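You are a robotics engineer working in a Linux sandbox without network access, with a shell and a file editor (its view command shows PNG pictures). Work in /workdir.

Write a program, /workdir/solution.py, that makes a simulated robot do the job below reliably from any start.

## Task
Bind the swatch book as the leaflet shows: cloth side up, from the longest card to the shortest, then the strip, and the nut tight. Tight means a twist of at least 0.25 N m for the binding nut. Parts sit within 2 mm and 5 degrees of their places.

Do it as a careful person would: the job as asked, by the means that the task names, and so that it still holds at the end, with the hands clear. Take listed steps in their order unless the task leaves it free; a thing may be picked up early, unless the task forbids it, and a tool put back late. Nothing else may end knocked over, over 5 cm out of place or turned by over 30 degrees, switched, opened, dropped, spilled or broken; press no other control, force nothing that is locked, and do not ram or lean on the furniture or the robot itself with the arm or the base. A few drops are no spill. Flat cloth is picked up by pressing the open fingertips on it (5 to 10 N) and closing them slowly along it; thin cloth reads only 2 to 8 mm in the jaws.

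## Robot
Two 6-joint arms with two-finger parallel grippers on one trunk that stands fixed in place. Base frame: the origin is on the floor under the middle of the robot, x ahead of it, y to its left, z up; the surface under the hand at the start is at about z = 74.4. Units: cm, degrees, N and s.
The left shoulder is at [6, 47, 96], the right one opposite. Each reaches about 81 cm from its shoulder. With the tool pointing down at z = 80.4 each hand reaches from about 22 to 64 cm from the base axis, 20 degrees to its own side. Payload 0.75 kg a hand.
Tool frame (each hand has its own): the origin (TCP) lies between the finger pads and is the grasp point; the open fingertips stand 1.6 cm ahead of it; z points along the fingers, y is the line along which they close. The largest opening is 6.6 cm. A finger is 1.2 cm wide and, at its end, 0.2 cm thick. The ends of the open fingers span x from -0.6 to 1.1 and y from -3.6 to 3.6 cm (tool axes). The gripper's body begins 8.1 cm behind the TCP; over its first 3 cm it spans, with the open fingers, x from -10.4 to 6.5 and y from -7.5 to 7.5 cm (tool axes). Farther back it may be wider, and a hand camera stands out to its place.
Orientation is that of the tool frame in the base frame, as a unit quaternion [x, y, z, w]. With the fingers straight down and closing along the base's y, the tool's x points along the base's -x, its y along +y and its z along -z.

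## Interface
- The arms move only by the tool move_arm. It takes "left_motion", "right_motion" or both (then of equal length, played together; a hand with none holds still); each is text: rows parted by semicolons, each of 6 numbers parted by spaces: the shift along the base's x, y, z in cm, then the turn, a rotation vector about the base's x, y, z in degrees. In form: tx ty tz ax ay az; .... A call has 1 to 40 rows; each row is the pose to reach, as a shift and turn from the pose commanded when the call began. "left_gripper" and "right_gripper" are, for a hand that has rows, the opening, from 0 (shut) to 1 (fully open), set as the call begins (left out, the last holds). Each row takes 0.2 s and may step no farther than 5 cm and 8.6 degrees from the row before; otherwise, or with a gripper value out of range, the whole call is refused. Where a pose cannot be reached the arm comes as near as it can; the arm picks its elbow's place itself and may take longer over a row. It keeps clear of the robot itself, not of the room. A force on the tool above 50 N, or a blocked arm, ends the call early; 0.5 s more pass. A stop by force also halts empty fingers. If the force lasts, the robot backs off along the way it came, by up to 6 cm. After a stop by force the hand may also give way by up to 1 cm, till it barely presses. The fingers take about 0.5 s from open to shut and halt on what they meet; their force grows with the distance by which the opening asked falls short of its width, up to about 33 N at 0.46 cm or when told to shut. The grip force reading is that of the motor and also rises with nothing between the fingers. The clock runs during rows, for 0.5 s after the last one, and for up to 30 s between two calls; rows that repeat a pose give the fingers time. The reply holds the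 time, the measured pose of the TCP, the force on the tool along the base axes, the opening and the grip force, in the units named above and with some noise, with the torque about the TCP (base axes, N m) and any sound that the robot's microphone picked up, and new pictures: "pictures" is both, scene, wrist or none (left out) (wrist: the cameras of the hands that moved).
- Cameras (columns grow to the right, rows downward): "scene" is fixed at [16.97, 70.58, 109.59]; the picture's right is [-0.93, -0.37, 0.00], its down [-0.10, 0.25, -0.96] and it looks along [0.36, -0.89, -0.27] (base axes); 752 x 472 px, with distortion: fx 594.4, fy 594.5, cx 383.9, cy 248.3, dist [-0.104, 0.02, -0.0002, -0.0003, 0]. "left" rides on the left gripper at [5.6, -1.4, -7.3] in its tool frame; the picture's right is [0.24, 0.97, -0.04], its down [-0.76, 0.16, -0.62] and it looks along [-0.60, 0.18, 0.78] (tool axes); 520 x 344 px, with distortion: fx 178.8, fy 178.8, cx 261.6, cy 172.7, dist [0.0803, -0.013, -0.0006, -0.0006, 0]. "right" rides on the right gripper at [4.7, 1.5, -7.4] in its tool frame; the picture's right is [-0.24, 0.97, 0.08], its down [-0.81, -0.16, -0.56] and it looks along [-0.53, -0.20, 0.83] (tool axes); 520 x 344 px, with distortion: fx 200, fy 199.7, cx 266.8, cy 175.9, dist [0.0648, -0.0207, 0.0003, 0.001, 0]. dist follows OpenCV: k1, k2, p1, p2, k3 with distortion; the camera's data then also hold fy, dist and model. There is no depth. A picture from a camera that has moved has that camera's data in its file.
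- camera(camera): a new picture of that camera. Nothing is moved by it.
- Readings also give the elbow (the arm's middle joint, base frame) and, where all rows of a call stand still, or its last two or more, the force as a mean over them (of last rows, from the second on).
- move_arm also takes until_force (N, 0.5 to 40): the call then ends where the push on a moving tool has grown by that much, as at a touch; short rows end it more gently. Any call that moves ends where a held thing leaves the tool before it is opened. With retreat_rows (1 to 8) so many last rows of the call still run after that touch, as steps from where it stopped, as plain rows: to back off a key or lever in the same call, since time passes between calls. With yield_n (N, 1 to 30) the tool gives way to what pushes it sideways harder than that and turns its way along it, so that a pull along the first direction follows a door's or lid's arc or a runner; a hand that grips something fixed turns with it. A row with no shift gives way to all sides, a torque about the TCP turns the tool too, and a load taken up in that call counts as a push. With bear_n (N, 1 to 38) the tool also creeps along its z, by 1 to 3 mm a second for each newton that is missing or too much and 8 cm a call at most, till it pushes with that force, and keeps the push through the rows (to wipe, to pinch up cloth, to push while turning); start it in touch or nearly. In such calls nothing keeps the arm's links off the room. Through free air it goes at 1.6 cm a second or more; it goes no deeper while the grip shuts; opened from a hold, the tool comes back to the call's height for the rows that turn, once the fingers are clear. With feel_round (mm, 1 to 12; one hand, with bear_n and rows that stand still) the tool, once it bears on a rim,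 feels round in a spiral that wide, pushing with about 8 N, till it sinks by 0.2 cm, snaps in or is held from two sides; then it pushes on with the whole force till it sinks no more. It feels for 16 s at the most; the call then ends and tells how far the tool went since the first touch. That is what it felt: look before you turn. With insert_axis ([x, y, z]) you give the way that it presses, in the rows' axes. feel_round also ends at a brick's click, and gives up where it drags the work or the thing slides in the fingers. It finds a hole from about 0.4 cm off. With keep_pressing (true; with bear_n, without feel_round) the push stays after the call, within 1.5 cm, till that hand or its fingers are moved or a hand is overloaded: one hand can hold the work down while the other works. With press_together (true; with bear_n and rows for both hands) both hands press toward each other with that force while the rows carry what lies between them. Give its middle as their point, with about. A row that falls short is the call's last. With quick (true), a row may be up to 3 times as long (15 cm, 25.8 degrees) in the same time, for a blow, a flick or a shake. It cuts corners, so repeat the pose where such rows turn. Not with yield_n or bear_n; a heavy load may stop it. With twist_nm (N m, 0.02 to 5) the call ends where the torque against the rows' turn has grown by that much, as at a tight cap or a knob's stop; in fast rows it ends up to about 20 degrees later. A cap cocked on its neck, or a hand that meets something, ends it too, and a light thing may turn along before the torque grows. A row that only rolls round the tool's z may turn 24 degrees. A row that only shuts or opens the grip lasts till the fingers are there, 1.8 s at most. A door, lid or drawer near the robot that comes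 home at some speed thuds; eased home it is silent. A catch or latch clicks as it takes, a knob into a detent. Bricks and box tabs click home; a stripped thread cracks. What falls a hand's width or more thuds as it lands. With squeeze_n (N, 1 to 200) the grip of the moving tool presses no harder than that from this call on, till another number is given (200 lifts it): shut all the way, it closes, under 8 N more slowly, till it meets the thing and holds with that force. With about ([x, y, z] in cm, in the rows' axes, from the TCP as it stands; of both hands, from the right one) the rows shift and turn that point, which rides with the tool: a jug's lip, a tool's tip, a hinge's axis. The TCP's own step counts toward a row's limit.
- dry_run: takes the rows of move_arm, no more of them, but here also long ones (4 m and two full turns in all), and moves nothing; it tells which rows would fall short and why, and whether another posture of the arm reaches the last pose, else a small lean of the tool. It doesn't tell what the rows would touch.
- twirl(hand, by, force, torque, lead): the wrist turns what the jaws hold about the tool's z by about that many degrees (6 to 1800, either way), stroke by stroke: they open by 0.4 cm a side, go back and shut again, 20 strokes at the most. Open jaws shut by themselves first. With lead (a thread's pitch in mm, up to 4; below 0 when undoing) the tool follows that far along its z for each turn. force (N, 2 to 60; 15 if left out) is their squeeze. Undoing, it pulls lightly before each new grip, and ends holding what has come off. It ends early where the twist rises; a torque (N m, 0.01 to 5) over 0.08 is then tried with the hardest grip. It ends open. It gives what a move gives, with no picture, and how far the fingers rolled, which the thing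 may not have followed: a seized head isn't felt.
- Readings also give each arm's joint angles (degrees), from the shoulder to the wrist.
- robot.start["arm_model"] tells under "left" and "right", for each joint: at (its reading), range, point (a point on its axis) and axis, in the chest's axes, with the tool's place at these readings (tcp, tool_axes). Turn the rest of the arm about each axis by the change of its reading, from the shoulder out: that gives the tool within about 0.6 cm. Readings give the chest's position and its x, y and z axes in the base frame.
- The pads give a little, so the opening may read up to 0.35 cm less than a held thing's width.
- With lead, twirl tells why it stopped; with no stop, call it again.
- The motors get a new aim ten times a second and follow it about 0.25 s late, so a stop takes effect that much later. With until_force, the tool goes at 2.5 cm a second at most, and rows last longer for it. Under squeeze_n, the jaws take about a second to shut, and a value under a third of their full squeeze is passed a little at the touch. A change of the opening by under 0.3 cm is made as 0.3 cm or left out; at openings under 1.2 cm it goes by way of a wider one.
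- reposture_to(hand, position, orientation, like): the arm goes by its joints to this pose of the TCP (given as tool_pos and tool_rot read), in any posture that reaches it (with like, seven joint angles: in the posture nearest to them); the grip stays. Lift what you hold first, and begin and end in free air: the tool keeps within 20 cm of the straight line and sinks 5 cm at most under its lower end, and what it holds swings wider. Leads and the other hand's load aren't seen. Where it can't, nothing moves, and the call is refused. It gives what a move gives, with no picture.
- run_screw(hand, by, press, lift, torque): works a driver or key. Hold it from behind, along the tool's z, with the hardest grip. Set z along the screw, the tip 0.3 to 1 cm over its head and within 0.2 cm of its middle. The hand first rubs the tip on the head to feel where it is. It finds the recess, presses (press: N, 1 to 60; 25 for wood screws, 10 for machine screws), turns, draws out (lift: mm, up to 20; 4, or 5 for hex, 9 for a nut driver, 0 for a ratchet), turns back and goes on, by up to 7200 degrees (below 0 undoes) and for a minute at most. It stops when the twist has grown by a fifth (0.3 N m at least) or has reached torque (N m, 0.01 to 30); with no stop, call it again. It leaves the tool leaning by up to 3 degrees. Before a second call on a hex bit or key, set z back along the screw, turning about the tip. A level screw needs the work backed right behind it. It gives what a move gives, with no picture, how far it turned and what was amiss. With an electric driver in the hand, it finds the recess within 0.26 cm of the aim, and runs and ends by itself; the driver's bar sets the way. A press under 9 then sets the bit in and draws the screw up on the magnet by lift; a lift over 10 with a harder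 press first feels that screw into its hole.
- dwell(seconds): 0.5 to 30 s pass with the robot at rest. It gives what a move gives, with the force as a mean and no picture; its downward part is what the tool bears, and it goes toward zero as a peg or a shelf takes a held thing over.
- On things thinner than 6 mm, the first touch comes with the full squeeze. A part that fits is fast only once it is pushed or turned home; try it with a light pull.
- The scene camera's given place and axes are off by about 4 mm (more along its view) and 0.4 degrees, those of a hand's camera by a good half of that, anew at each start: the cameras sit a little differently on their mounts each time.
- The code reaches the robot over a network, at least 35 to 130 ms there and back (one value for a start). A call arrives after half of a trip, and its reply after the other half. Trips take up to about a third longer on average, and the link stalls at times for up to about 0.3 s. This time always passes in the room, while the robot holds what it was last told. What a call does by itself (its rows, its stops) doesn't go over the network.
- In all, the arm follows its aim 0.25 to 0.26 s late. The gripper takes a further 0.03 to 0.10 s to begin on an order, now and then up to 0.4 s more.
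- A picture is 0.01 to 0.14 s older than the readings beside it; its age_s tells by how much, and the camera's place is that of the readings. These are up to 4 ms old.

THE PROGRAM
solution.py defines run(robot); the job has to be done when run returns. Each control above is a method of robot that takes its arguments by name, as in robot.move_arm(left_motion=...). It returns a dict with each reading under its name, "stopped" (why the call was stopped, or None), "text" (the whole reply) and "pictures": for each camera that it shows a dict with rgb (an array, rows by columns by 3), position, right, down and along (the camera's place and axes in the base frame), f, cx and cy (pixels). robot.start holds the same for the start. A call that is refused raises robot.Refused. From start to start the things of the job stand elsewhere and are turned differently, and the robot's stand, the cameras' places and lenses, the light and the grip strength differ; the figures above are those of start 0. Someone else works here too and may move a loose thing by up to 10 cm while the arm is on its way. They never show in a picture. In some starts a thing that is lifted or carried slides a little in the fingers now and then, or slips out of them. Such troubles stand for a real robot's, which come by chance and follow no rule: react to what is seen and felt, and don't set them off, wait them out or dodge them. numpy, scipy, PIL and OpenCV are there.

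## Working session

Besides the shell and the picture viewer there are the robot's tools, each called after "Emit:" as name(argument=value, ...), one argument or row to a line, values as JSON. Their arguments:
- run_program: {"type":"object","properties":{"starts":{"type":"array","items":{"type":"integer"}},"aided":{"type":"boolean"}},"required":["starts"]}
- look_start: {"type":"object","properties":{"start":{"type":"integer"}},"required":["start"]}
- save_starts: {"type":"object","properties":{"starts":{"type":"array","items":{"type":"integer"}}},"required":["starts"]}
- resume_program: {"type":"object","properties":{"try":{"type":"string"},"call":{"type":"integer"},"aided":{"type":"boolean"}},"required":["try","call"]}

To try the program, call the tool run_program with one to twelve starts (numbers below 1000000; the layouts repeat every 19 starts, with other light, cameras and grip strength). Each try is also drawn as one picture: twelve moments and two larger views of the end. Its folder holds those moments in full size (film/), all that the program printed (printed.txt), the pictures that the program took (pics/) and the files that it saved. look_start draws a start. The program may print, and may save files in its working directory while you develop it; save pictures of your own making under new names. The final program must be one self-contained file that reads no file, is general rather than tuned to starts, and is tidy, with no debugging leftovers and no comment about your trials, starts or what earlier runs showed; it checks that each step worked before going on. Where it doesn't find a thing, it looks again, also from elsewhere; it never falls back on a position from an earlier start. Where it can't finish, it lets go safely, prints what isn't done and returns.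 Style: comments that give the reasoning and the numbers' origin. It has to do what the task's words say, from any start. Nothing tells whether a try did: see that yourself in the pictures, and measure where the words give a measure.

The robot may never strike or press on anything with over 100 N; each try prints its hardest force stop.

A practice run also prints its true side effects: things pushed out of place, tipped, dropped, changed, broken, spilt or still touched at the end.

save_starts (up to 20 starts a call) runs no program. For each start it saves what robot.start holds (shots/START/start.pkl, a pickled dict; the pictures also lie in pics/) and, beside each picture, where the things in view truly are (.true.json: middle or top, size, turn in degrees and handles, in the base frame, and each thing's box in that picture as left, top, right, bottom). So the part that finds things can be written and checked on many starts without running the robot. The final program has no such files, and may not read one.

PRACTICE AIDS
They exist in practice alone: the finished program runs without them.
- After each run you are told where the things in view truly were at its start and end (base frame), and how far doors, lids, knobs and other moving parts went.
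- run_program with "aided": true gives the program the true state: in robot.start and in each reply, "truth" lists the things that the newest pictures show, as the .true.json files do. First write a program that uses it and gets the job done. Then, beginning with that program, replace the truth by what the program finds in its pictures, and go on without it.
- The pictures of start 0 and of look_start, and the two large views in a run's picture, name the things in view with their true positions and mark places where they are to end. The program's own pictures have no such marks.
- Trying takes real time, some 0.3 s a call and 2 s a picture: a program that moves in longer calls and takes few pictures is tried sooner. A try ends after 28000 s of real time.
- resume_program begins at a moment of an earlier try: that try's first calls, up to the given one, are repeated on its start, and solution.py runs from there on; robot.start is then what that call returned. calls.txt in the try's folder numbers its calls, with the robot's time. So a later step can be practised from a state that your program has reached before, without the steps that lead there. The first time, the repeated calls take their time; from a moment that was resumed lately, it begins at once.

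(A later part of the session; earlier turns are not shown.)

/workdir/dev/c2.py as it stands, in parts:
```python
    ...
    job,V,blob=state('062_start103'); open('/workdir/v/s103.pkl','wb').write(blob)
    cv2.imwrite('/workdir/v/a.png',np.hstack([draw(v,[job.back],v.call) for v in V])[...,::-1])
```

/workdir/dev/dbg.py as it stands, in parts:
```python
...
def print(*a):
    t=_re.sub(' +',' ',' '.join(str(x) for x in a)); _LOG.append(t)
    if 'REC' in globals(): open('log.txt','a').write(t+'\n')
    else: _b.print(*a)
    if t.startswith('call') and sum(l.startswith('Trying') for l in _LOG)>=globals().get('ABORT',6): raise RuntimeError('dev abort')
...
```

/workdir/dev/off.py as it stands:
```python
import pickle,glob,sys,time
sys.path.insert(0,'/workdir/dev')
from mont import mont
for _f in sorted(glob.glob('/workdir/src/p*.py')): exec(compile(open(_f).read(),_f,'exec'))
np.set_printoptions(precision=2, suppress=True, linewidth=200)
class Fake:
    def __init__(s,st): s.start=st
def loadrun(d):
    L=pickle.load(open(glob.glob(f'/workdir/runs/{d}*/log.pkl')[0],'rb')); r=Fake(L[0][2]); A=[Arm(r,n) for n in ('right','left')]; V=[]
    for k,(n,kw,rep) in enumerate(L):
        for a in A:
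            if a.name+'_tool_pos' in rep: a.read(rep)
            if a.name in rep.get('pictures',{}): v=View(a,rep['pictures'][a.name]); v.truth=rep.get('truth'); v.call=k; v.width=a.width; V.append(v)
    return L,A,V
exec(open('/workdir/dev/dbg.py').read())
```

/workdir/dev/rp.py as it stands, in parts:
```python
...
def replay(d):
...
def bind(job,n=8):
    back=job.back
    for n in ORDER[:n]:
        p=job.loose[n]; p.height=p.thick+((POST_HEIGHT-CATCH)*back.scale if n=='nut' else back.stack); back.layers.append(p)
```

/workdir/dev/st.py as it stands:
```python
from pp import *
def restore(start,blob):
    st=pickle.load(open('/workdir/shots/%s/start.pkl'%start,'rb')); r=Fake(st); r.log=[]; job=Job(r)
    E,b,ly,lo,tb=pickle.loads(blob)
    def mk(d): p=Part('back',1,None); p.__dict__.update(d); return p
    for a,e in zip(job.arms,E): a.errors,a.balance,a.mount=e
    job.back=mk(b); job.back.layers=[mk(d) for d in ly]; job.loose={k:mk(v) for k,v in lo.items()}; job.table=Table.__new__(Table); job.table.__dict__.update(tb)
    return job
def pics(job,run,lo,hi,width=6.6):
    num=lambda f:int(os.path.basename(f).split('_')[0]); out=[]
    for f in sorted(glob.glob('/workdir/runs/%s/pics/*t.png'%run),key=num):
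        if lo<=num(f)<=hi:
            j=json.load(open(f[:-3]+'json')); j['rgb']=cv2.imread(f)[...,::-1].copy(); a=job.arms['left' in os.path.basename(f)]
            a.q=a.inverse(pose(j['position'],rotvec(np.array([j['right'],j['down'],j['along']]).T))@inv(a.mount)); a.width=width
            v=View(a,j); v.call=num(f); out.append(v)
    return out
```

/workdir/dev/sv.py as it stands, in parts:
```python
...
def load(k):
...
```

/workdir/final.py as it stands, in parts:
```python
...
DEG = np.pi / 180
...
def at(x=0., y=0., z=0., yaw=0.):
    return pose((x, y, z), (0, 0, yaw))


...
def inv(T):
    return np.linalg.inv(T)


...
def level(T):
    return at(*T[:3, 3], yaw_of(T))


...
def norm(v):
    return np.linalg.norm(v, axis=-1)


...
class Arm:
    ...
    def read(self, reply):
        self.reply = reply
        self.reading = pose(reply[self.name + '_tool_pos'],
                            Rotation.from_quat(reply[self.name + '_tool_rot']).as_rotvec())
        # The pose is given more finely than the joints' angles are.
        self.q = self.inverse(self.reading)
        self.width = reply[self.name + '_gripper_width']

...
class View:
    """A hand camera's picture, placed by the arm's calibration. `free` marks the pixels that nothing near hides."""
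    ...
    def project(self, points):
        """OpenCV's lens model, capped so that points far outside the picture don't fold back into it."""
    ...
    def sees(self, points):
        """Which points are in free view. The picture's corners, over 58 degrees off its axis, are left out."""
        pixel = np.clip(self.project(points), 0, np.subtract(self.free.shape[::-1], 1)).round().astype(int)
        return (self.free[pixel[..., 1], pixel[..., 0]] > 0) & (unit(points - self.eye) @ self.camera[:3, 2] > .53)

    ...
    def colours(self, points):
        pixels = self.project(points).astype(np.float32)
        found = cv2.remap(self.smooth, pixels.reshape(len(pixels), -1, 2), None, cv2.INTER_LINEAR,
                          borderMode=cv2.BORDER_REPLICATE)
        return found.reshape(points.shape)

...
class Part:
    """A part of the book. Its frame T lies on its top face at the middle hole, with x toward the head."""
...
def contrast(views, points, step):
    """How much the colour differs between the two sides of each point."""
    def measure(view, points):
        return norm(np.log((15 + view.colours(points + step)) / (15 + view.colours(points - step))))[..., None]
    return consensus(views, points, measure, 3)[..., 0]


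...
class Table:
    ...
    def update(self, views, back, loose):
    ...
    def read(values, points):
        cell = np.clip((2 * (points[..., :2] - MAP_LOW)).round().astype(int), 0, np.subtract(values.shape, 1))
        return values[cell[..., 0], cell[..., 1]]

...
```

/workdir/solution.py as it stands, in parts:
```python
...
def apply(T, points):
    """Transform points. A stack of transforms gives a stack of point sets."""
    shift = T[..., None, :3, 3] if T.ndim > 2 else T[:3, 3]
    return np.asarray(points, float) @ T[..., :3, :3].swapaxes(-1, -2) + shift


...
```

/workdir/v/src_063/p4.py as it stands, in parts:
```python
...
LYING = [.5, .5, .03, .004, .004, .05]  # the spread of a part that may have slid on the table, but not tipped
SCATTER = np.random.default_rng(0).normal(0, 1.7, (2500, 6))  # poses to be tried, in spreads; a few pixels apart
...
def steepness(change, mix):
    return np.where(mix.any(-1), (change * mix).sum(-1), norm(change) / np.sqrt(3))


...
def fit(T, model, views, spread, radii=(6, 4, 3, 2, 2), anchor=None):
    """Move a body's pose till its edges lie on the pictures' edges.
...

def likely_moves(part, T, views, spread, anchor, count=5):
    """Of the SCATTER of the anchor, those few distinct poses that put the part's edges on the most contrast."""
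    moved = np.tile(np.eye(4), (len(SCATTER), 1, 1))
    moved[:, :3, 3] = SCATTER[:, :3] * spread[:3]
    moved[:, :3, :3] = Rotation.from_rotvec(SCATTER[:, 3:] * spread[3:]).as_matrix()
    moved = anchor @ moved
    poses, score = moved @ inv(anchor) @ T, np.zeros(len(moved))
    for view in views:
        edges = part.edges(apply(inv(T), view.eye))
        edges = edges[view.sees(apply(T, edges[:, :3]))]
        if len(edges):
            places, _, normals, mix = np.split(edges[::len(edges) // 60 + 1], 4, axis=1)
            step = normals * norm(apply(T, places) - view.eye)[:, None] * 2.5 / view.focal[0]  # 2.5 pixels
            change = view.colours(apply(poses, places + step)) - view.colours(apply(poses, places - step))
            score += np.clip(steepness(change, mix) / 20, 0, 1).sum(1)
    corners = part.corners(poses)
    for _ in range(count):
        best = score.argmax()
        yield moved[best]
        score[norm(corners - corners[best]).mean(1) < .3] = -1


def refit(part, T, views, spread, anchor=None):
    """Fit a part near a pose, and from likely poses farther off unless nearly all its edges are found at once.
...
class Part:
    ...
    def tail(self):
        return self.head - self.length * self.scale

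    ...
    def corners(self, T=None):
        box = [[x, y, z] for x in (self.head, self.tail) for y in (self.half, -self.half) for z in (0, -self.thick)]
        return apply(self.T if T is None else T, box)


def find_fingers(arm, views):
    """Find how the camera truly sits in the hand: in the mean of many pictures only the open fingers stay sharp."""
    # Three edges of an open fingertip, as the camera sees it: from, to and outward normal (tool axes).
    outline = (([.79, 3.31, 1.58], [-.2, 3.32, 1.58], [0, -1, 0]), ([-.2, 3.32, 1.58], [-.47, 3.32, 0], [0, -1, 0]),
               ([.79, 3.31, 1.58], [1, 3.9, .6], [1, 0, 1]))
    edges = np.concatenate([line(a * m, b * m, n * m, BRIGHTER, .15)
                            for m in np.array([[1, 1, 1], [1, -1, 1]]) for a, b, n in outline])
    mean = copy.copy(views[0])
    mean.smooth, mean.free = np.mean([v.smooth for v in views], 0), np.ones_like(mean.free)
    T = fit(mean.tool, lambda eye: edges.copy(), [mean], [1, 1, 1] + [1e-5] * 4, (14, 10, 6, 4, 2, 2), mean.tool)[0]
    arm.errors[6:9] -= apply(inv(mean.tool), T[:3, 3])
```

```bash
cd /workdir/dev && cat > c5.py <<'E'
import pickle,sys,glob,numpy as np
from scipy.spatial.transform import Rotation as R
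for run in sys.argv[1:]:
    L=pickle.load(open('../runs/%s/log.pkl'%run,'rb'))
    k=[i for i,(n,kw,r) in enumerate(L) if kw.get('squeeze_n')==200][0]
    t='left' if 'left_motion' in L[k][1] else 'right'; h='right' if t=='left' else 'left'
    i0=max(i for i in range(k) if h in L[i][2].get('pictures',{}))
    tip=lambda i:np.array(L[i][2][h+'_tool_pos'])+R.from_quat(L[i][2][h+'_tool_rot']).apply([.3,0,1.6])
    print(run,i0,k)
    for i in range(i0,k):
        T={t['name'].split()[0]:t for t in L[i][2].get('truth',[])}
        if h+'_motion' in L[i][1] or L[i][2]['pictures']: print(i,tip(i).round(2),L[i][2][h+'_force'],[(T[n]['centre'][:2],T[n]['yaw']) for n in ('swatch','green') if n in T])
E
python c5.py 062_start103 038_start75; for r in 062_start103 060_start108 063_start115 064_start117 063_start113; do ls -l --time-style=full-iso ../runs/$r/pics | awk '{print $7,$9}' | sed -n '2p;60p;120p;$p' | tr '\n' ' '; echo; done; ls -l --time-style=full-iso ../runs/066_start108 | head -20; ls -l --time-style=full-iso ../runs/062_start109/d0*.jpg ../runs/062_start109/solution.py| awk '{print $7,$9}' | sed -n '1p;10p;20p;30p;34,60p'
```

```text
062_start103 450 466
450 [46.09  6.02 80.79] [2.3, -3.5, 2.1] [([39.9, 1.4], 122.0), ([39.5, 1.4], 122.0)]
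451 [46.4   5.88 78.02] [-12.3, 8.4, 3.8] [([39.9, 1.4], 122.0), ([39.5, 1.4], 122.0)]
452 [46.32  5.71 77.27] [0.6, 1.3, 8.0] [([39.9, 1.4], 122.0), ([39.5, 1.3], 122.0)]
453 [46.53  5.57 77.28] [-11.2, 7.7, 11.0] [([39.9, 1.3], 121.0), ([39.6, 1.2], 122.0)]
454 [46.64  5.46 77.29] [-3.4, 1.4, 11.4] [([39.9, 1.3], 121.0), ([39.6, 1.1], 121.0)]
455 [46.68  5.4  77.26] [-2.8, 4.0, 13.3] [([39.9, 1.3], 121.0), ([39.6, 1.1], 121.0)]
456 [46.85  5.17 77.27] [-8.0, 6.6, 15.2] [([40.0, 1.2], 120.0), ([39.7, 1.0], 120.0)]
462 [46.96  5.02 77.28] [-6.6, 5.2, 13.0] [([40.1, 1.2], 120.0), ([39.8, 0.9], 119.0)]
038_start75 1018 1033
1018 [38.2  -1.21 77.62] [-11.3, 10.9, 2.9] [([31.2, -4.5], 109.0), ([30.9, -4.6], 109.0)]
1019 [38.26 -1.28 74.76] [-8.4, 8.1, 3.2] [([31.2, -4.5], 109.0), ([30.9, -4.6], 109.0)]
1020 [38.38 -1.58 73.94] [-8.2, 7.8, 7.5] [([31.3, -4.7], 108.0), ([30.9, -4.8], 108.0)]
1021 [38.43 -1.65 73.91] [8.9, -7.4, 8.8] [([31.3, -4.7], 108.0), ([31.0, -4.8], 108.0)]
1022 [38.49 -1.78 73.92] [-2.1, 3.0, 10.2] [([31.3, -4.7], 108.0), ([31.0, -4.9], 108.0)]
1023 [38.48 -1.84 73.91] [5.3, -4.1, 13.8] [([31.3, -4.8], 108.0), ([31.0, -5.0], 108.0)]
1024 [38.58 -2.07 73.91] [-7.4, 7.6, 14.2] [([31.4, -4.9], 107.0), ([31.1, -5.1], 107.0)]
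1030 [38.6  -2.11 73.91] [-5.6, 7.7, 14.1] [([31.4, -4.9], 107.0), ([31.1, -5.1], 107.0)]
00:00:00.000000000 000_left.json 00:00:00.000000000 103_left.json 00:00:00.000000000 252_left.json 00:00:00.000000000 717_right.png 
00:00:00.000000000 000_left.json 00:00:00.000000000 093_left.json 00:00:00.000000000 225_right.json 00:00:00.000000000 727_right.png 
00:00:00.000000000 000_left.json 00:00:00.000000000 100_left.json 00:00:00.000000000 220_left.json 00:00:00.000000000 627_right.png 
00:00:00.000000000 000_left.json 00:00:00.000000000 097_left.json 00:00:00.000000000 251_left.json 00:00:00.000000000 716_right.png 
00:00:00.000000000 000_left.json 00:00:00.000000000 100_right.json 00:00:00.000000000 235_right.json 00:00:00.000000000 686_left.png 
total 20224
-rw-r--r-- 1 agent agent    14157 1970-01-01 00:00:00.000000000 +0000 calls.txt
-rw-r--r-- 1 agent agent   126591 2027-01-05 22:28:31.460608732 +0000 d001.jpg
-rw-r--r-- 1 agent agent   127713 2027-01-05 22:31:23.902177692 +0000 d002.jpg
-rw-r--r-- 1 agent agent   127011 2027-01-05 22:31:28.323784404 +0000 d003.jpg
drwxr-xr-x 2 agent agent     4096 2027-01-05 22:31:43.286757158 +0000 film
-rw-r--r-- 1 agent agent  1498900 1970-01-01 00:00:00.000000000 +0000 film.png
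-rw-r--r-- 1 agent agent 18058107 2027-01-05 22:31:31.234756649 +0000 log.pkl
-rw-r--r-- 1 agent agent     3353 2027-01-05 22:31:28.326735786 +0000 log.txt
drwxr-xr-x 2 agent agent     4096 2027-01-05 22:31:28.302688109 +0000 pics
-rw-r--r-- 1 agent agent       64 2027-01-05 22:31:31.224440929 +0000 printed.txt
-rw-r--r-- 1 agent agent   728386 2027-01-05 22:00:47.542454846 +0000 solution.py
19:55:17.142392184 ../runs/062_start109/d001.jpg
19:57:08.991868648 ../runs/062_start109/d010.jpg
19:58:51.487872971 ../runs/062_start109/d020.jpg
20:00:38.263877474 ../runs/062_start109/d030.jpg
20:01:32.438340017 ../runs/062_start109/d034.jpg
20:01:58.237640510 ../runs/062_start109/d035.jpg
20:02:21.813291822 ../runs/062_start109/d036.jpg
20:03:49.319885533 ../runs/062_start109/d037.jpg
20:13:52.867402363 ../runs/062_start109/d038.jpg
20:14:31.310791629 ../runs/062_start109/d039.jpg
20:15:22.996189388 ../runs/062_start109/d040.jpg
19:53:09.788034044 ../runs/062_start109/solution.py
```

```bash
cd /workdir && python - <<'E'
p='src/p4.py'
s=open(p).read()
old="def find_fingers(arm, views):"
new='''def fanning(back, view):
    """How far the middles of the two longest cards lie to the side of their places, from a near view of the tail.

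    The pins let a card swing by 2 degrees either way. That takes only these two beyond the task's 2 mm.
    """
    def edges_of(part, eye):
        edges = back.edges(eye)
        own = np.abs(edges[:, 2] - part.height + .1) < .15 if part.kind == 'card' else edges[:, 2] < .01
        return edges[own & (edges[:, 0] < back.tail / 2)]

    T = fit(back.T, lambda eye: edges_of(back, eye), [view], [.3, .3, .2, .004, .004, .02, 1e-5], (8, 4, 2, 2))[0]
    swings, offsets = np.linspace(-2.4, 2.4, 49) * DEG, []
    poses = np.array([T @ at(yaw=swing) for swing in swings])
    for card in back.layers[:2]:
        edges = edges_of(card, apply(inv(T), view.eye))
        edges = edges[(np.abs(edges[:, 7]) > .7) & view.sees(apply(poses, edges[:, :3])).all(0)]
        if len(edges) > 3:
            offsets.append(swings[contrast(view, poses, edges, .05, 60).argmax()] * (card.head + card.tail) / 2)
    return offsets


'''+old
s=s.replace(old,new)
old=s[s.index("def likely_moves"):s.index("    corners = part.corners(poses)")]
new='''def contrast(view, poses, edges, width, full):
    """For each pose, on how much change of colour the edges lie: within `width` to either side, and up to `full`."""
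    places, _, normals, mix = np.split(edges, 4, axis=1)
    change = view.colours(apply(poses, places + normals * width)) - view.colours(apply(poses, places - normals * width))
    return np.clip(steepness(change, mix) / full, 0, 1).sum(1)


def likely_moves(part, T, views, spread, anchor, count=5):
    """Of the SCATTER of the anchor, those few distinct poses that put the part's edges on the most contrast."""
    moved = np.tile(np.eye(4), (len(SCATTER), 1, 1))
    moved[:, :3, 3] = SCATTER[:, :3] * spread[:3]
    moved[:, :3, :3] = Rotation.from_rotvec(SCATTER[:, 3:] * spread[3:]).as_matrix()
    moved = anchor @ moved
    poses, score = moved @ inv(anchor) @ T, np.zeros(len(moved))
    for view in views:
        edges = part.edges(apply(inv(T), view.eye))
        edges = edges[view.sees(apply(T, edges[:, :3]))]
        if len(edges):
            edges = edges[::len(edges) // 60 + 1]
            pixel = norm(apply(T, edges[:, :3]) - view.eye)[:, None] / view.focal[0]
            score += contrast(view, poses, edges, 2.5 * pixel, 20)
'''
s=s.replace(old,new)
open(p,'w').write(s)
E
ls v/job_*; cd dev; cat > c6.py <<'E'
# cache the holder's hover view of each log
from rp import *
for run in sys.argv[1:]:
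    job,views=replay(run); L=job.robot.L
    k=[i for i,(n,kw,r) in enumerate(L) if kw.get('squeeze_n')==200][0]
    h='right' if 'left_motion' in L[k][1] else 'left'
    i0=max(i for i in range(k) if h in L[i][2].get('pictures',{}))
    v=list(views(i0,i0+1))[0]; bind(job); back=job.back
    T=v.truth['back'].T; back.T=at(z=job.table.z+back.thick-T[2,3])@T
    for _ in range(2): back.T,s=refit(back,back.T,[v],LYING)
    back.T=level(back.T)
    tr=[]
    for i in (i0-1,i0,i0+1):
        T={t['name'].split()[0]:t for t in L[i][2]['truth']}; b=T['swatch']; a=b['yaw']*DEG
        tr.append([[np.subtract(T[n]['centre'],b['centre'])[:2]@[np.cos(a),np.sin(a)] for n in ('green','cream')],[T[n]['yaw']-b['yaw'] for n in ('green','cream')]])
    v.arm=None; v.truth=None
    pickle.dump((v.__dict__,{**back.__dict__,'layers':[]},[l.__dict__ for l in back.layers],np.mean(tr,0)),open('/workdir/v/hv_%s.pkl'%run,'wb')); print(run,s,flush=True)
    del job,views,L
E
(python c6.py 062_start103 060_start108 047_start93 034_start59 032_start58 031_start15 > /tmp/o1 2>&1 & python c6.py 047_start92 038_start75 038_start78 044_start81 037_start5 043_start80 > /tmp/o2 2>&1; wait); cat /tmp/o1 /tmp/o2 | grep -v "^back"
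```

```text
v/job_031_start15.pkl
v/job_031_start16.pkl
v/job_031_start3.pkl
v/job_032_start58.pkl
v/job_032_start59.pkl
v/job_032_start62.pkl
v/job_032_start65.pkl
v/job_032_start67.pkl
v/job_034_start59.pkl
v/job_038_start75.pkl
v/job_038_start76.pkl
v/job_038_start78.pkl
v/job_038_start79.pkl
v/job_043_start72.pkl
v/job_043_start75.pkl
v/job_043_start80.pkl
v/job_044_start81.pkl
v/job_044_start84.pkl
v/job_047_start92.pkl
v/job_047_start93.pkl
v/job_062_start103.pkl
Traceback (most recent call last):
  File "/workdir/dev/c6.py", line 17, in <module>
    pickle.dump((v.__dict__,{**back.__dict__,'layers':[]},[l.__dict__ for l in back.layers],np.mean(tr,0)),open('/workdir/v/hv_%s.pkl'%run,'wb')); print(run,s,flush=True)
                                                                                                                                                   ~~~~~^^^^^^^^^^^^^^^^^^
TypeError: print() got an unexpected keyword argument 'flush'
Traceback (most recent call last):
  File "/workdir/dev/c6.py", line 17, in <module>
    pickle.dump((v.__dict__,{**back.__dict__,'layers':[]},[l.__dict__ for l in back.layers],np.mean(tr,0)),open('/workdir/v/hv_%s.pkl'%run,'wb')); print(run,s,flush=True)
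                                                                                                                                                   ~~~~~^^^^^^^^^^^^^^^^^^
TypeError: print() got an unexpected keyword argument 'flush'
```

```bash
cd /workdir/dev; sed -i 's/,flush=True//' c6.py
(python c6.py 060_start108 047_start93 034_start59 032_start58 031_start15 031_start16 031_start3 032_start62 032_start65 > /tmp/o1 2>&1 & python c6.py 038_start75 038_start78 044_start81 043_start80 032_start67 038_start76 038_start79 043_start72 044_start84 > /tmp/o2 2>&1; wait); cat /tmp/o1 /tmp/o2 | grep -v "^back" | tail -30
cat > c7.py <<'E'
from rp import *
def mk(d): p=Part('back',1,None); p.__dict__.update(d); return p
ims=[]
for f in sorted(glob.glob('/workdir/v/hv_*.pkl')):
    vd,b,ly,tr=pickle.load(open(f,'rb')); v=View.__new__(View); v.__dict__.update(vd); back=mk(b); back.layers=[mk(d) for d in ly]
    o=np.array(fanning(back,v)); print(f[14:-4],'seen',o,'true lat',-tr[0],'by yaw',-tr[1]*DEG*[6.95,5.95],'eye',apply(inv(back.T),v.eye).round())
    c=v.project(apply(back.T,[-13,0,0])).astype(int); im=cv2.getRectSubPix(v.rgb,(130,110),(float(c[0]),float(c[1]))); im=cv2.resize(im,None,fx=2.4,fy=2.4,interpolation=cv2.INTER_CUBIC)
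    cv2.putText(im,f[14:-4].replace('start','')+str(o),(2,15),0,.55,(255,255,0),2); ims.append(im)
ims+=[0*ims[0]]*(-len(ims)%5)
cv2.imwrite('/workdir/v/a.png',np.vstack([np.hstack(ims[i:i+5]) for i in range(0,len(ims),5)])[...,::-1])
E
python c7.py
```

```text
060_start108 0.9091518396870024
047_start93 0.8095152908066979
034_start59 0.8597522769865992
032_start58 0.8658448756506907
031_start15 0.86018730827202
031_start16 0.8977887187563293
031_start3 0.9679352352286562
032_start62 0.923792704726894
Traceback (most recent call last):
  File "/workdir/dev/c6.py", line 10, in <module>
    for _ in range(2): back.T,s=refit(back,back.T,[v],LYING)
                                ~~~~~^^^^^^^^^^^^^^^^^^^^^^^
  File "/workdir/src/p4.py", line 163, in refit
    fits += map(fit_from, likely_moves(part, T, views, spread, anchor))
  File "/workdir/src/p4.py", line 143, in likely_moves
    score += contrast(view, poses, edges, 2.5 * pixel, 20)
             ~~~~~~~~^^^^^^^^^^^^^^^^^^^^^^^^^^^^^^^^^^^^^
TypeError: contrast() takes 3 positional arguments but 5 were given
038_start75 0.92925713343315
038_start78 0.8438416201131818
044_start81 0.9554975060834582
043_start80 0.9925856951314014
032_start67 0.9444019336676894
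038_start76 0.8681910039403493
038_start79 0.8487061049106256
043_start72 0.9443725671481941
044_start84 0.9599827187384664
Traceback (most recent call last):
  File "/workdir/dev/c7.py", line 6, in <module>
    o=np.array(fanning(back,v)); print(f[14:-4],'seen',o,'true lat',-tr[0],'by yaw',-tr[1]*DEG*[6.95,5.95],'eye',apply(inv(back.T),v.eye).round())
               ~~~~~~~^^^^^^^^
  File "/workdir/src/p4.py", line 265, in fanning
    offsets.append(swings[contrast(view, poses, edges, .05, 60).argmax()] * (card.head + card.tail) / 2)
                          ~~~~~~~~^^^^^^^^^^^^^^^^^^^^^^^^^^^^^
TypeError: contrast() takes 3 positional arguments but 5 were given
```

View /workdir/v/a.png

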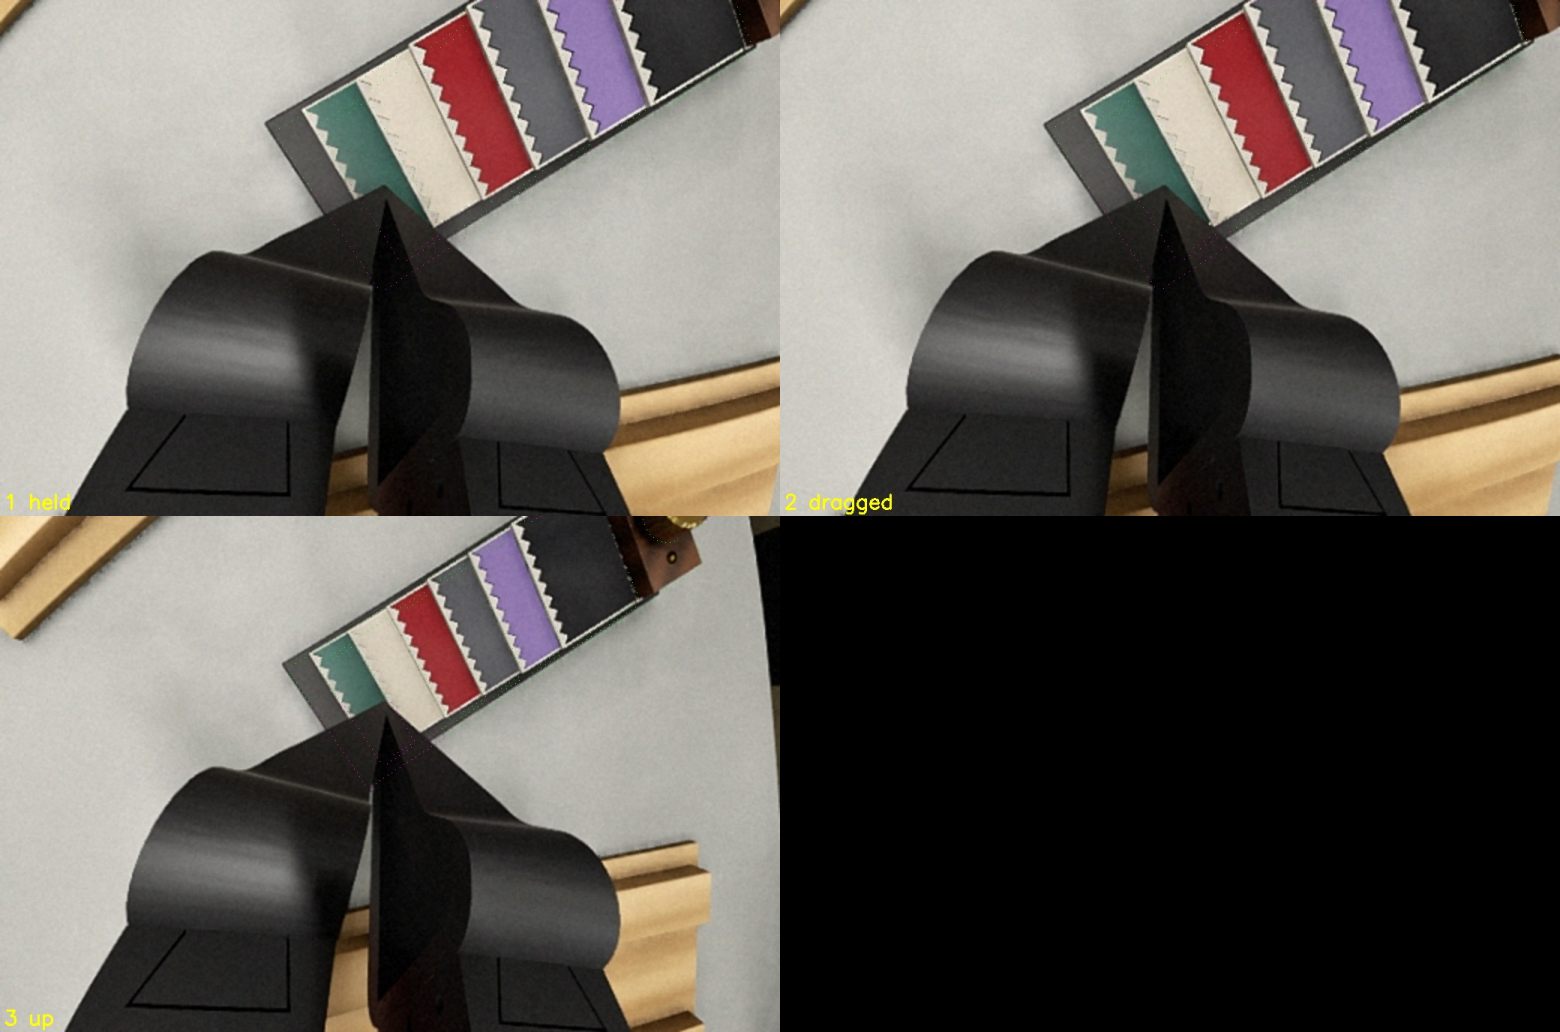

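```bash
cd /workdir && python - <<'E'
p='src/p4.py'
s=open(p).read()
s=s.replace("def contrast(view, poses","def support(view, poses").replace("contrast(view, poses","support(view, poses")
open(p,'w').write(s)
E
grep -n "support\b" src/*.py; cd dev; python c7.py
```

```text
src/p4.py:123:def support(view, poses, edges, width, full):
src/p4.py:143:            score += support(view, poses, edges, 2.5 * pixel, 20)
src/p4.py:265:            offsets.append(swings[support(view, poses, edges, .05, 60).argmax()] * (card.head + card.tail) / 2)
031_start15 seen [-0.01 -0.05] true lat [-0.03 -0.14] by yaw [-0.12 -0.1 ] eye [-15.  -1.  13.]
031_start16 seen [0.01 0.03] true lat [0.03 0.06] by yaw [-0. -0.] eye [-15.   0.  14.]
031_start3 seen [0.03 0.03] true lat [ 0.06 -0.  ] by yaw [-0. -0.] eye [-17.   0.  14.]
032_start58 seen [-0.11 -0.  ] true lat [-0.2  -0.05] by yaw [-0.12 -0.  ] eye [-16.  -0.  14.]
032_start62 seen [0.01 0.04] true lat [0.03 0.02] by yaw [-0. -0.] eye [-17.  -1.  13.]
032_start67 seen [ 0.01 -0.02] true lat [ 0.05 -0.07] by yaw [-0.  -0.1] eye [-15.   2.  15.]
034_start59 seen [-0.14 -0.05] true lat [-0.17 -0.11] by yaw [-0.12 -0.  ] eye [-16.   2.  14.]
038_start75 seen [0.01 0.01] true lat [-0.   -0.05] by yaw [-0. -0.] eye [-16.  -0.  15.]
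038_start76 seen [-0.05  0.04] true lat [-0.12  0.  ] by yaw [-0. -0.] eye [-16.   3.  14.]
038_start78 seen [-0.04  0.04] true lat [-0.07  0.01] by yaw [-0. -0.] eye [-16.   1.  14.]
038_start79 seen [-0.05  0.01] true lat [-0.03  0.01] by yaw [-0. -0.] eye [-16.   1.  15.]
043_start72 seen [ 0.03 -0.01] true lat [0.05 0.01] by yaw [-0. -0.] eye [-15.  -1.  14.]
043_start80 seen [ 0.02 -0.  ] true lat [ 0.1 -0. ] by yaw [-0. -0.] eye [-15.  -1.  14.]
044_start81 seen [0.01 0.04] true lat [0.02 0.13] by yaw [-0. -0.] eye [-16.  -0.  15.]
044_start84 seen [-0.01  0.02] true lat [-0.02  0.04] by yaw [-0. -0.] eye [-15.   1.  15.]
047_start92 seen [-0.06 -0.  ] true lat [-0.07  0.05] by yaw [-0.12 -0.1 ] eye [-14.  -0.  15.]
047_start93 seen [ 0.04 -0.15] true lat [ 0.   -0.14] by yaw [-0.  -0.1] eye [-17.  -1.  14.]
060_start108 seen [-0.08 -0.07] true lat [-0.15 -0.08] by yaw [-0. -0.] eye [-15.  -0.  15.]
062_start103 seen [-0.08 -0.07] true lat [-0.21 -0.13] by yaw [-0.  -0.1] eye [-15.   0.  14.]
```

View /workdir/v/a.png

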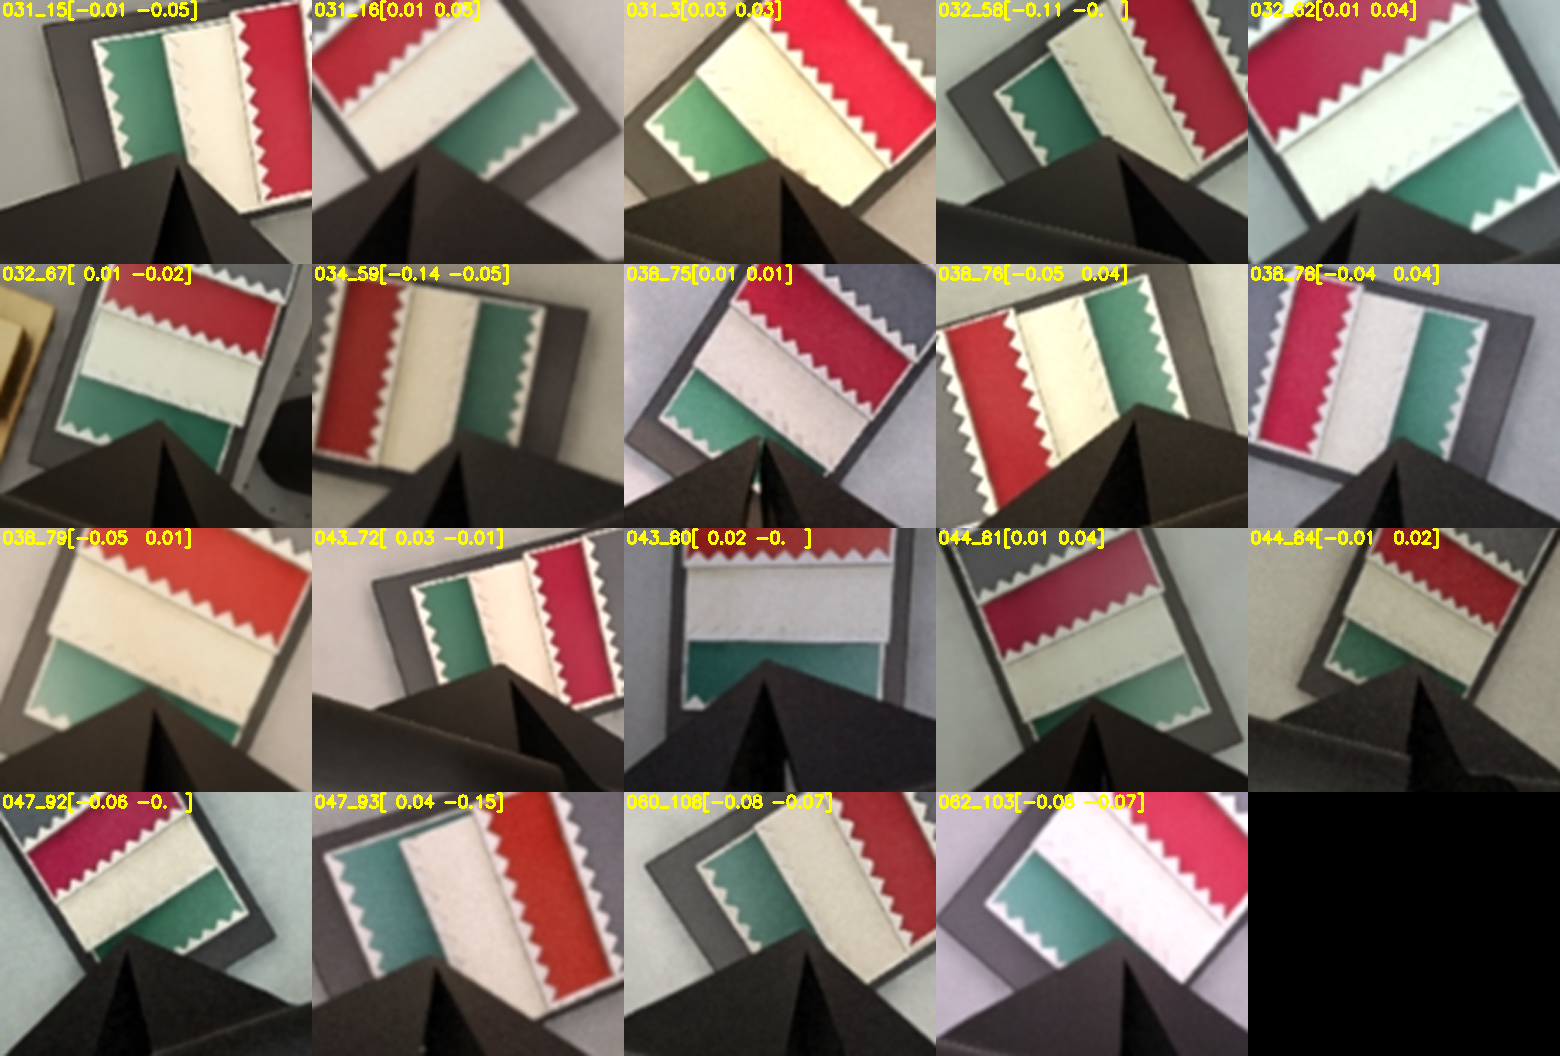

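```bash
cd /workdir && sed -i 's/support(view, poses, edges, .05, 60)/support(view, poses, edges, .05, 255)/' src/p4.py && cd dev && cat > c8.py <<'E'
from st import *
job=restore(108,open('/workdir/v/s108.pkl','rb').read()); L=pickle.load(open('/workdir/runs/066_start108/log.pkl','rb')); back=job.back
for k,(n,kw,rep) in enumerate(L):
    if k<5: continue
    for a in job.arms:
        if a.name+'_tool_pos' in rep: a.read(rep)
        if a.name in rep.get('pictures',{}):
            v=View(a,rep['pictures'][a.name]); t=time.time()
            T,s=refit(back,at(z=job.table.z+back.thick-back.T[2,3])@back.T,[v],LYING); back.T=level(T)
            print(k,'%.2f'%s,six(back.T)[[0,1,2,5]],np.array(fanning(back,v)),'%.2f s'%(time.time()-t))
E
python c8.py
```

```text
8 0.86 [  35.96   -2.14   75.23 -159.23] [0.12 0.07] 0.04 s
14 0.80 [  36.13   -2.16   75.25 -160.94] [0.12 0.06] 0.17 s
16 0.80 [  36.14   -2.24   75.22 -160.55] [0.12 0.07] 0.17 s
18 0.79 [  36.27   -2.31   75.22 -160.9 ] [0.12 0.07] 0.16 s
20 0.79 [  36.38   -2.42   75.22 -161.09] [0.14 0.07] 0.17 s
22 0.83 [  36.49   -2.53   75.31 -161.52] [0.14 0.07] 0.16 s
24 0.80 [  36.59   -2.62   75.22 -161.99] [0.14 0.07] 0.16 s
26 0.80 [  36.7    -2.71   75.22 -162.37] [0.14 0.07] 0.17 s
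28 0.79 [  36.8    -2.8    75.22 -162.66] [0.14 0.07] 0.16 s
30 0.78 [  36.82   -2.83   75.22 -162.75] [0.14 0.07] 0.16 s
32 0.80 [  36.81   -2.81   75.22 -162.86] [0.14 0.07] 0.16 s
34 0.80 [  36.79   -2.81   75.22 -162.77] [0.14 0.07] 0.04 s
36 0.78 [  36.66   -2.73   75.22 -162.56] [0.14 0.07] 0.16 s
38 0.80 [  36.5    -2.64   75.22 -162.29] [0.14 0.07] 0.16 s
40 0.80 [  36.38   -2.6    75.22 -161.88] [0.14 0.07] 0.16 s
42 0.76 [  36.27   -2.48   75.22 -162.01] [0.14 0.07] 0.16 s
44 0.76 [  36.2    -2.43   75.23 -161.64] [0.14 0.07] 0.16 s
46 0.77 [  36.08   -2.31   75.23 -161.41] [0.14 0.07] 0.16 s
48 0.76 [  35.96   -2.22   75.23 -161.09] [0.14 0.07] 0.16 s
50 0.74 [  35.91   -2.22   75.23 -160.49] [0.12 0.07] 0.16 s
52 0.75 [  35.83   -2.12   75.23 -160.09] [0.12 0.07] 0.16 s
54 0.77 [  35.71   -2.06   75.23 -159.43] [0.12 0.06] 0.17 s
56 0.75 [  35.68   -1.98   75.22 -159.03] [0.12 0.06] 0.16 s
58 0.79 [  35.63   -1.97   75.21 -158.49] [0.12 0.06] 0.16 s
60 0.79 [  35.64   -1.99   75.21 -158.37] [0.12 0.06] 0.16 s
62 0.78 [  35.65   -2.     75.2  -158.44] [0.12 0.06] 0.16 s
64 0.79 [  35.71   -2.03   75.21 -158.59] [0.12 0.06] 0.16 s
66 0.80 [  35.9    -2.14   75.27 -158.99] [0.12 0.07] 0.16 s
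68 0.79 [  36.     -2.2    75.21 -159.34] [0.12 0.07] 0.16 s
70 0.79 [  36.09   -2.28   75.21 -159.61] [0.12 0.07] 0.16 s
72 0.85 [  36.05   -2.25   75.22 -159.87] [0.14 0.08] 0.04 s
```

```bash
cd /workdir/dev && cat > c9.py <<'E'
import pickle,sys,glob,numpy as np
for f in sorted(glob.glob('../runs/0[3-6]*/log.pkl')):
    run=f.split('/')[2]
    if int(run[:3]) not in (31,32,33,34,37,38,43,44,47,52,60,62): continue
    L=pickle.load(open(f,'rb'))
    K=[i for i,(n,kw,r) in enumerate(L) if kw.get('squeeze_n')==200]
    if not K: continue
    R=[]
    for i in range(K[0]-6,len(L)):
        T={t['name'].split()[0]:t for t in L[i][2].get('truth',[])}
        if 'swatch' in T and 'green' in T:
            b=T['swatch']; a=np.radians(b['yaw']); v=np.array([np.cos(a),np.sin(a),0])
            R.append((i,np.subtract(T['green']['centre'],b['centre'])@v,T['green']['yaw']-b['yaw']))
    R=np.array(R); e=[K[0]-6,K[1],K[5],K[10],K[15],K[-2],len(L)]
    print(run,len(K),' | '.join('%5.2f %4.1f'%tuple(R[(R[:,0]>=a)&(R[:,0]<b),1:].mean(0)) for a,b in zip(e,e[1:]) if b>a))
    del L
E
python c9.py 2>&1
```

```text
031_start15 25 -0.27 -1.4 | -0.25 -1.9 | -0.22 -1.5 | -0.21 -1.6 | -0.15 -1.4 | -0.10 -1.0
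031_start16 31  0.02  0.0 |  0.06  0.0 |  0.05  0.1 |  0.07  0.1 |  0.06  0.1 |  0.07  0.0
031_start3 28 -0.17 -1.0 | -0.17 -0.6 | -0.10 -0.9 | -0.12 -0.2 | -0.11 -0.8 | -0.10 -0.5
032_start58 24 -0.02  0.0 | -0.01  0.4 | -0.03  0.0 | -0.04  0.0 | -0.03  0.0 | -0.00 -0.0
032_start59 24  0.09  1.1 |  0.10  1.1 |  0.06  1.0 |  0.07  1.0 |  0.06  1.0 |  0.10  0.7
032_start62 20  0.07 -0.1 |  0.01  0.0 |  0.02  0.0 |  0.04  0.0 |  0.03  0.0 |  0.06 -0.2
032_start65 26 -0.14 -1.0 | -0.12 -0.9 | -0.21 -1.0 | -0.15 -1.0 | -0.17 -1.0 | -0.14 -1.0
032_start67 24 -0.09  0.0 | -0.01  0.0 |  0.03  0.0 |  0.03  0.0 |  0.02 -0.1 |  0.02  0.0
034_start59 23  0.29  2.6 |  0.33  2.0 |  0.30  2.0 |  0.27  2.0 |  0.24  1.9 |  0.26  2.0
037_start15 26 -0.10 -0.6 | -0.11 -0.5 | -0.13 -0.5 | -0.13 -0.8 | -0.09 -1.2 | -0.06 -1.2
037_start2 24  0.12  0.0 |  0.09  0.2 |  0.11  0.4 |  0.13  0.6 |  0.10  0.7 |  0.11  0.6
037_start5 19 -0.02  0.0 | -0.05 -0.2 | -0.08 -0.4 | -0.08 -0.4 | -0.06 -0.1 | -0.08 -0.7
038_start75 21 -0.14  0.0 | -0.09 -0.9 | -0.14 -0.9 | -0.16 -0.3 | -0.13 -0.4 | -0.14 -0.6
038_start76 32  0.22  1.0 |  0.15  1.3 |  0.16  0.9 |  0.10  0.9 |  0.04  0.5 |  0.04  0.2
038_start78 24  0.20  1.6 |  0.21  1.7 |  0.22  1.0 |  0.20  1.7 |  0.22  1.4 |  0.22  1.2
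038_start79 28 -0.06 -0.6 | -0.08 -0.1 | -0.08 -0.3 | -0.08 -0.7 | -0.09 -0.1 | -0.09  0.0
043_start72 25 -0.06 -0.5 | -0.02 -0.5 | -0.06 -0.5 | -0.04 -0.2 |  0.00 -0.3 |  0.03 -0.1
043_start75 21 -0.11 -0.5 | -0.17 -0.8 | -0.13 -0.9 | -0.15 -0.0 | -0.10 -0.4 | -0.11 -0.5
043_start80 19  0.04  0.0 |  0.01  0.0 |  0.05  0.7 |  0.01  0.5 |  0.04  0.6 |  0.01  0.3
044_start81 26 -0.01  0.0 |  0.04  0.0 |  0.04 -0.0 |  0.03 -0.0 |  0.03 -0.1 |  0.03  0.0
044_start84 20 -0.08 -0.9 | -0.07 -0.6 | -0.10 -0.5 | -0.05 -0.9 | -0.07 -0.6 | -0.06 -0.7
047_start92 32  0.19  1.0 |  0.21  1.0 |  0.17  1.4 |  0.15  1.4 |  0.15  1.3 |  0.13  2.0
047_start93 19 -0.23 -1.4 | -0.31 -2.0 | -0.28 -1.6 | -0.28 -1.6 | -0.28 -1.2 | -0.29 -2.0
052_start103 26  0.00  0.0 | -0.03 -0.2 | -0.04 -0.4 | -0.03 -0.3 | -0.01 -0.6 | -0.01 -0.2
060_start108 28 -0.10 -1.0 | -0.09 -1.0 | -0.10 -1.0 | -0.11 -0.9 | -0.09 -1.0 | -0.09 -1.0
062_start103 26 -0.08 -1.0 | -0.09 -1.0 | -0.11 -1.0 | -0.10 -0.7 | -0.08 -0.9 | -0.09 -1.0
```

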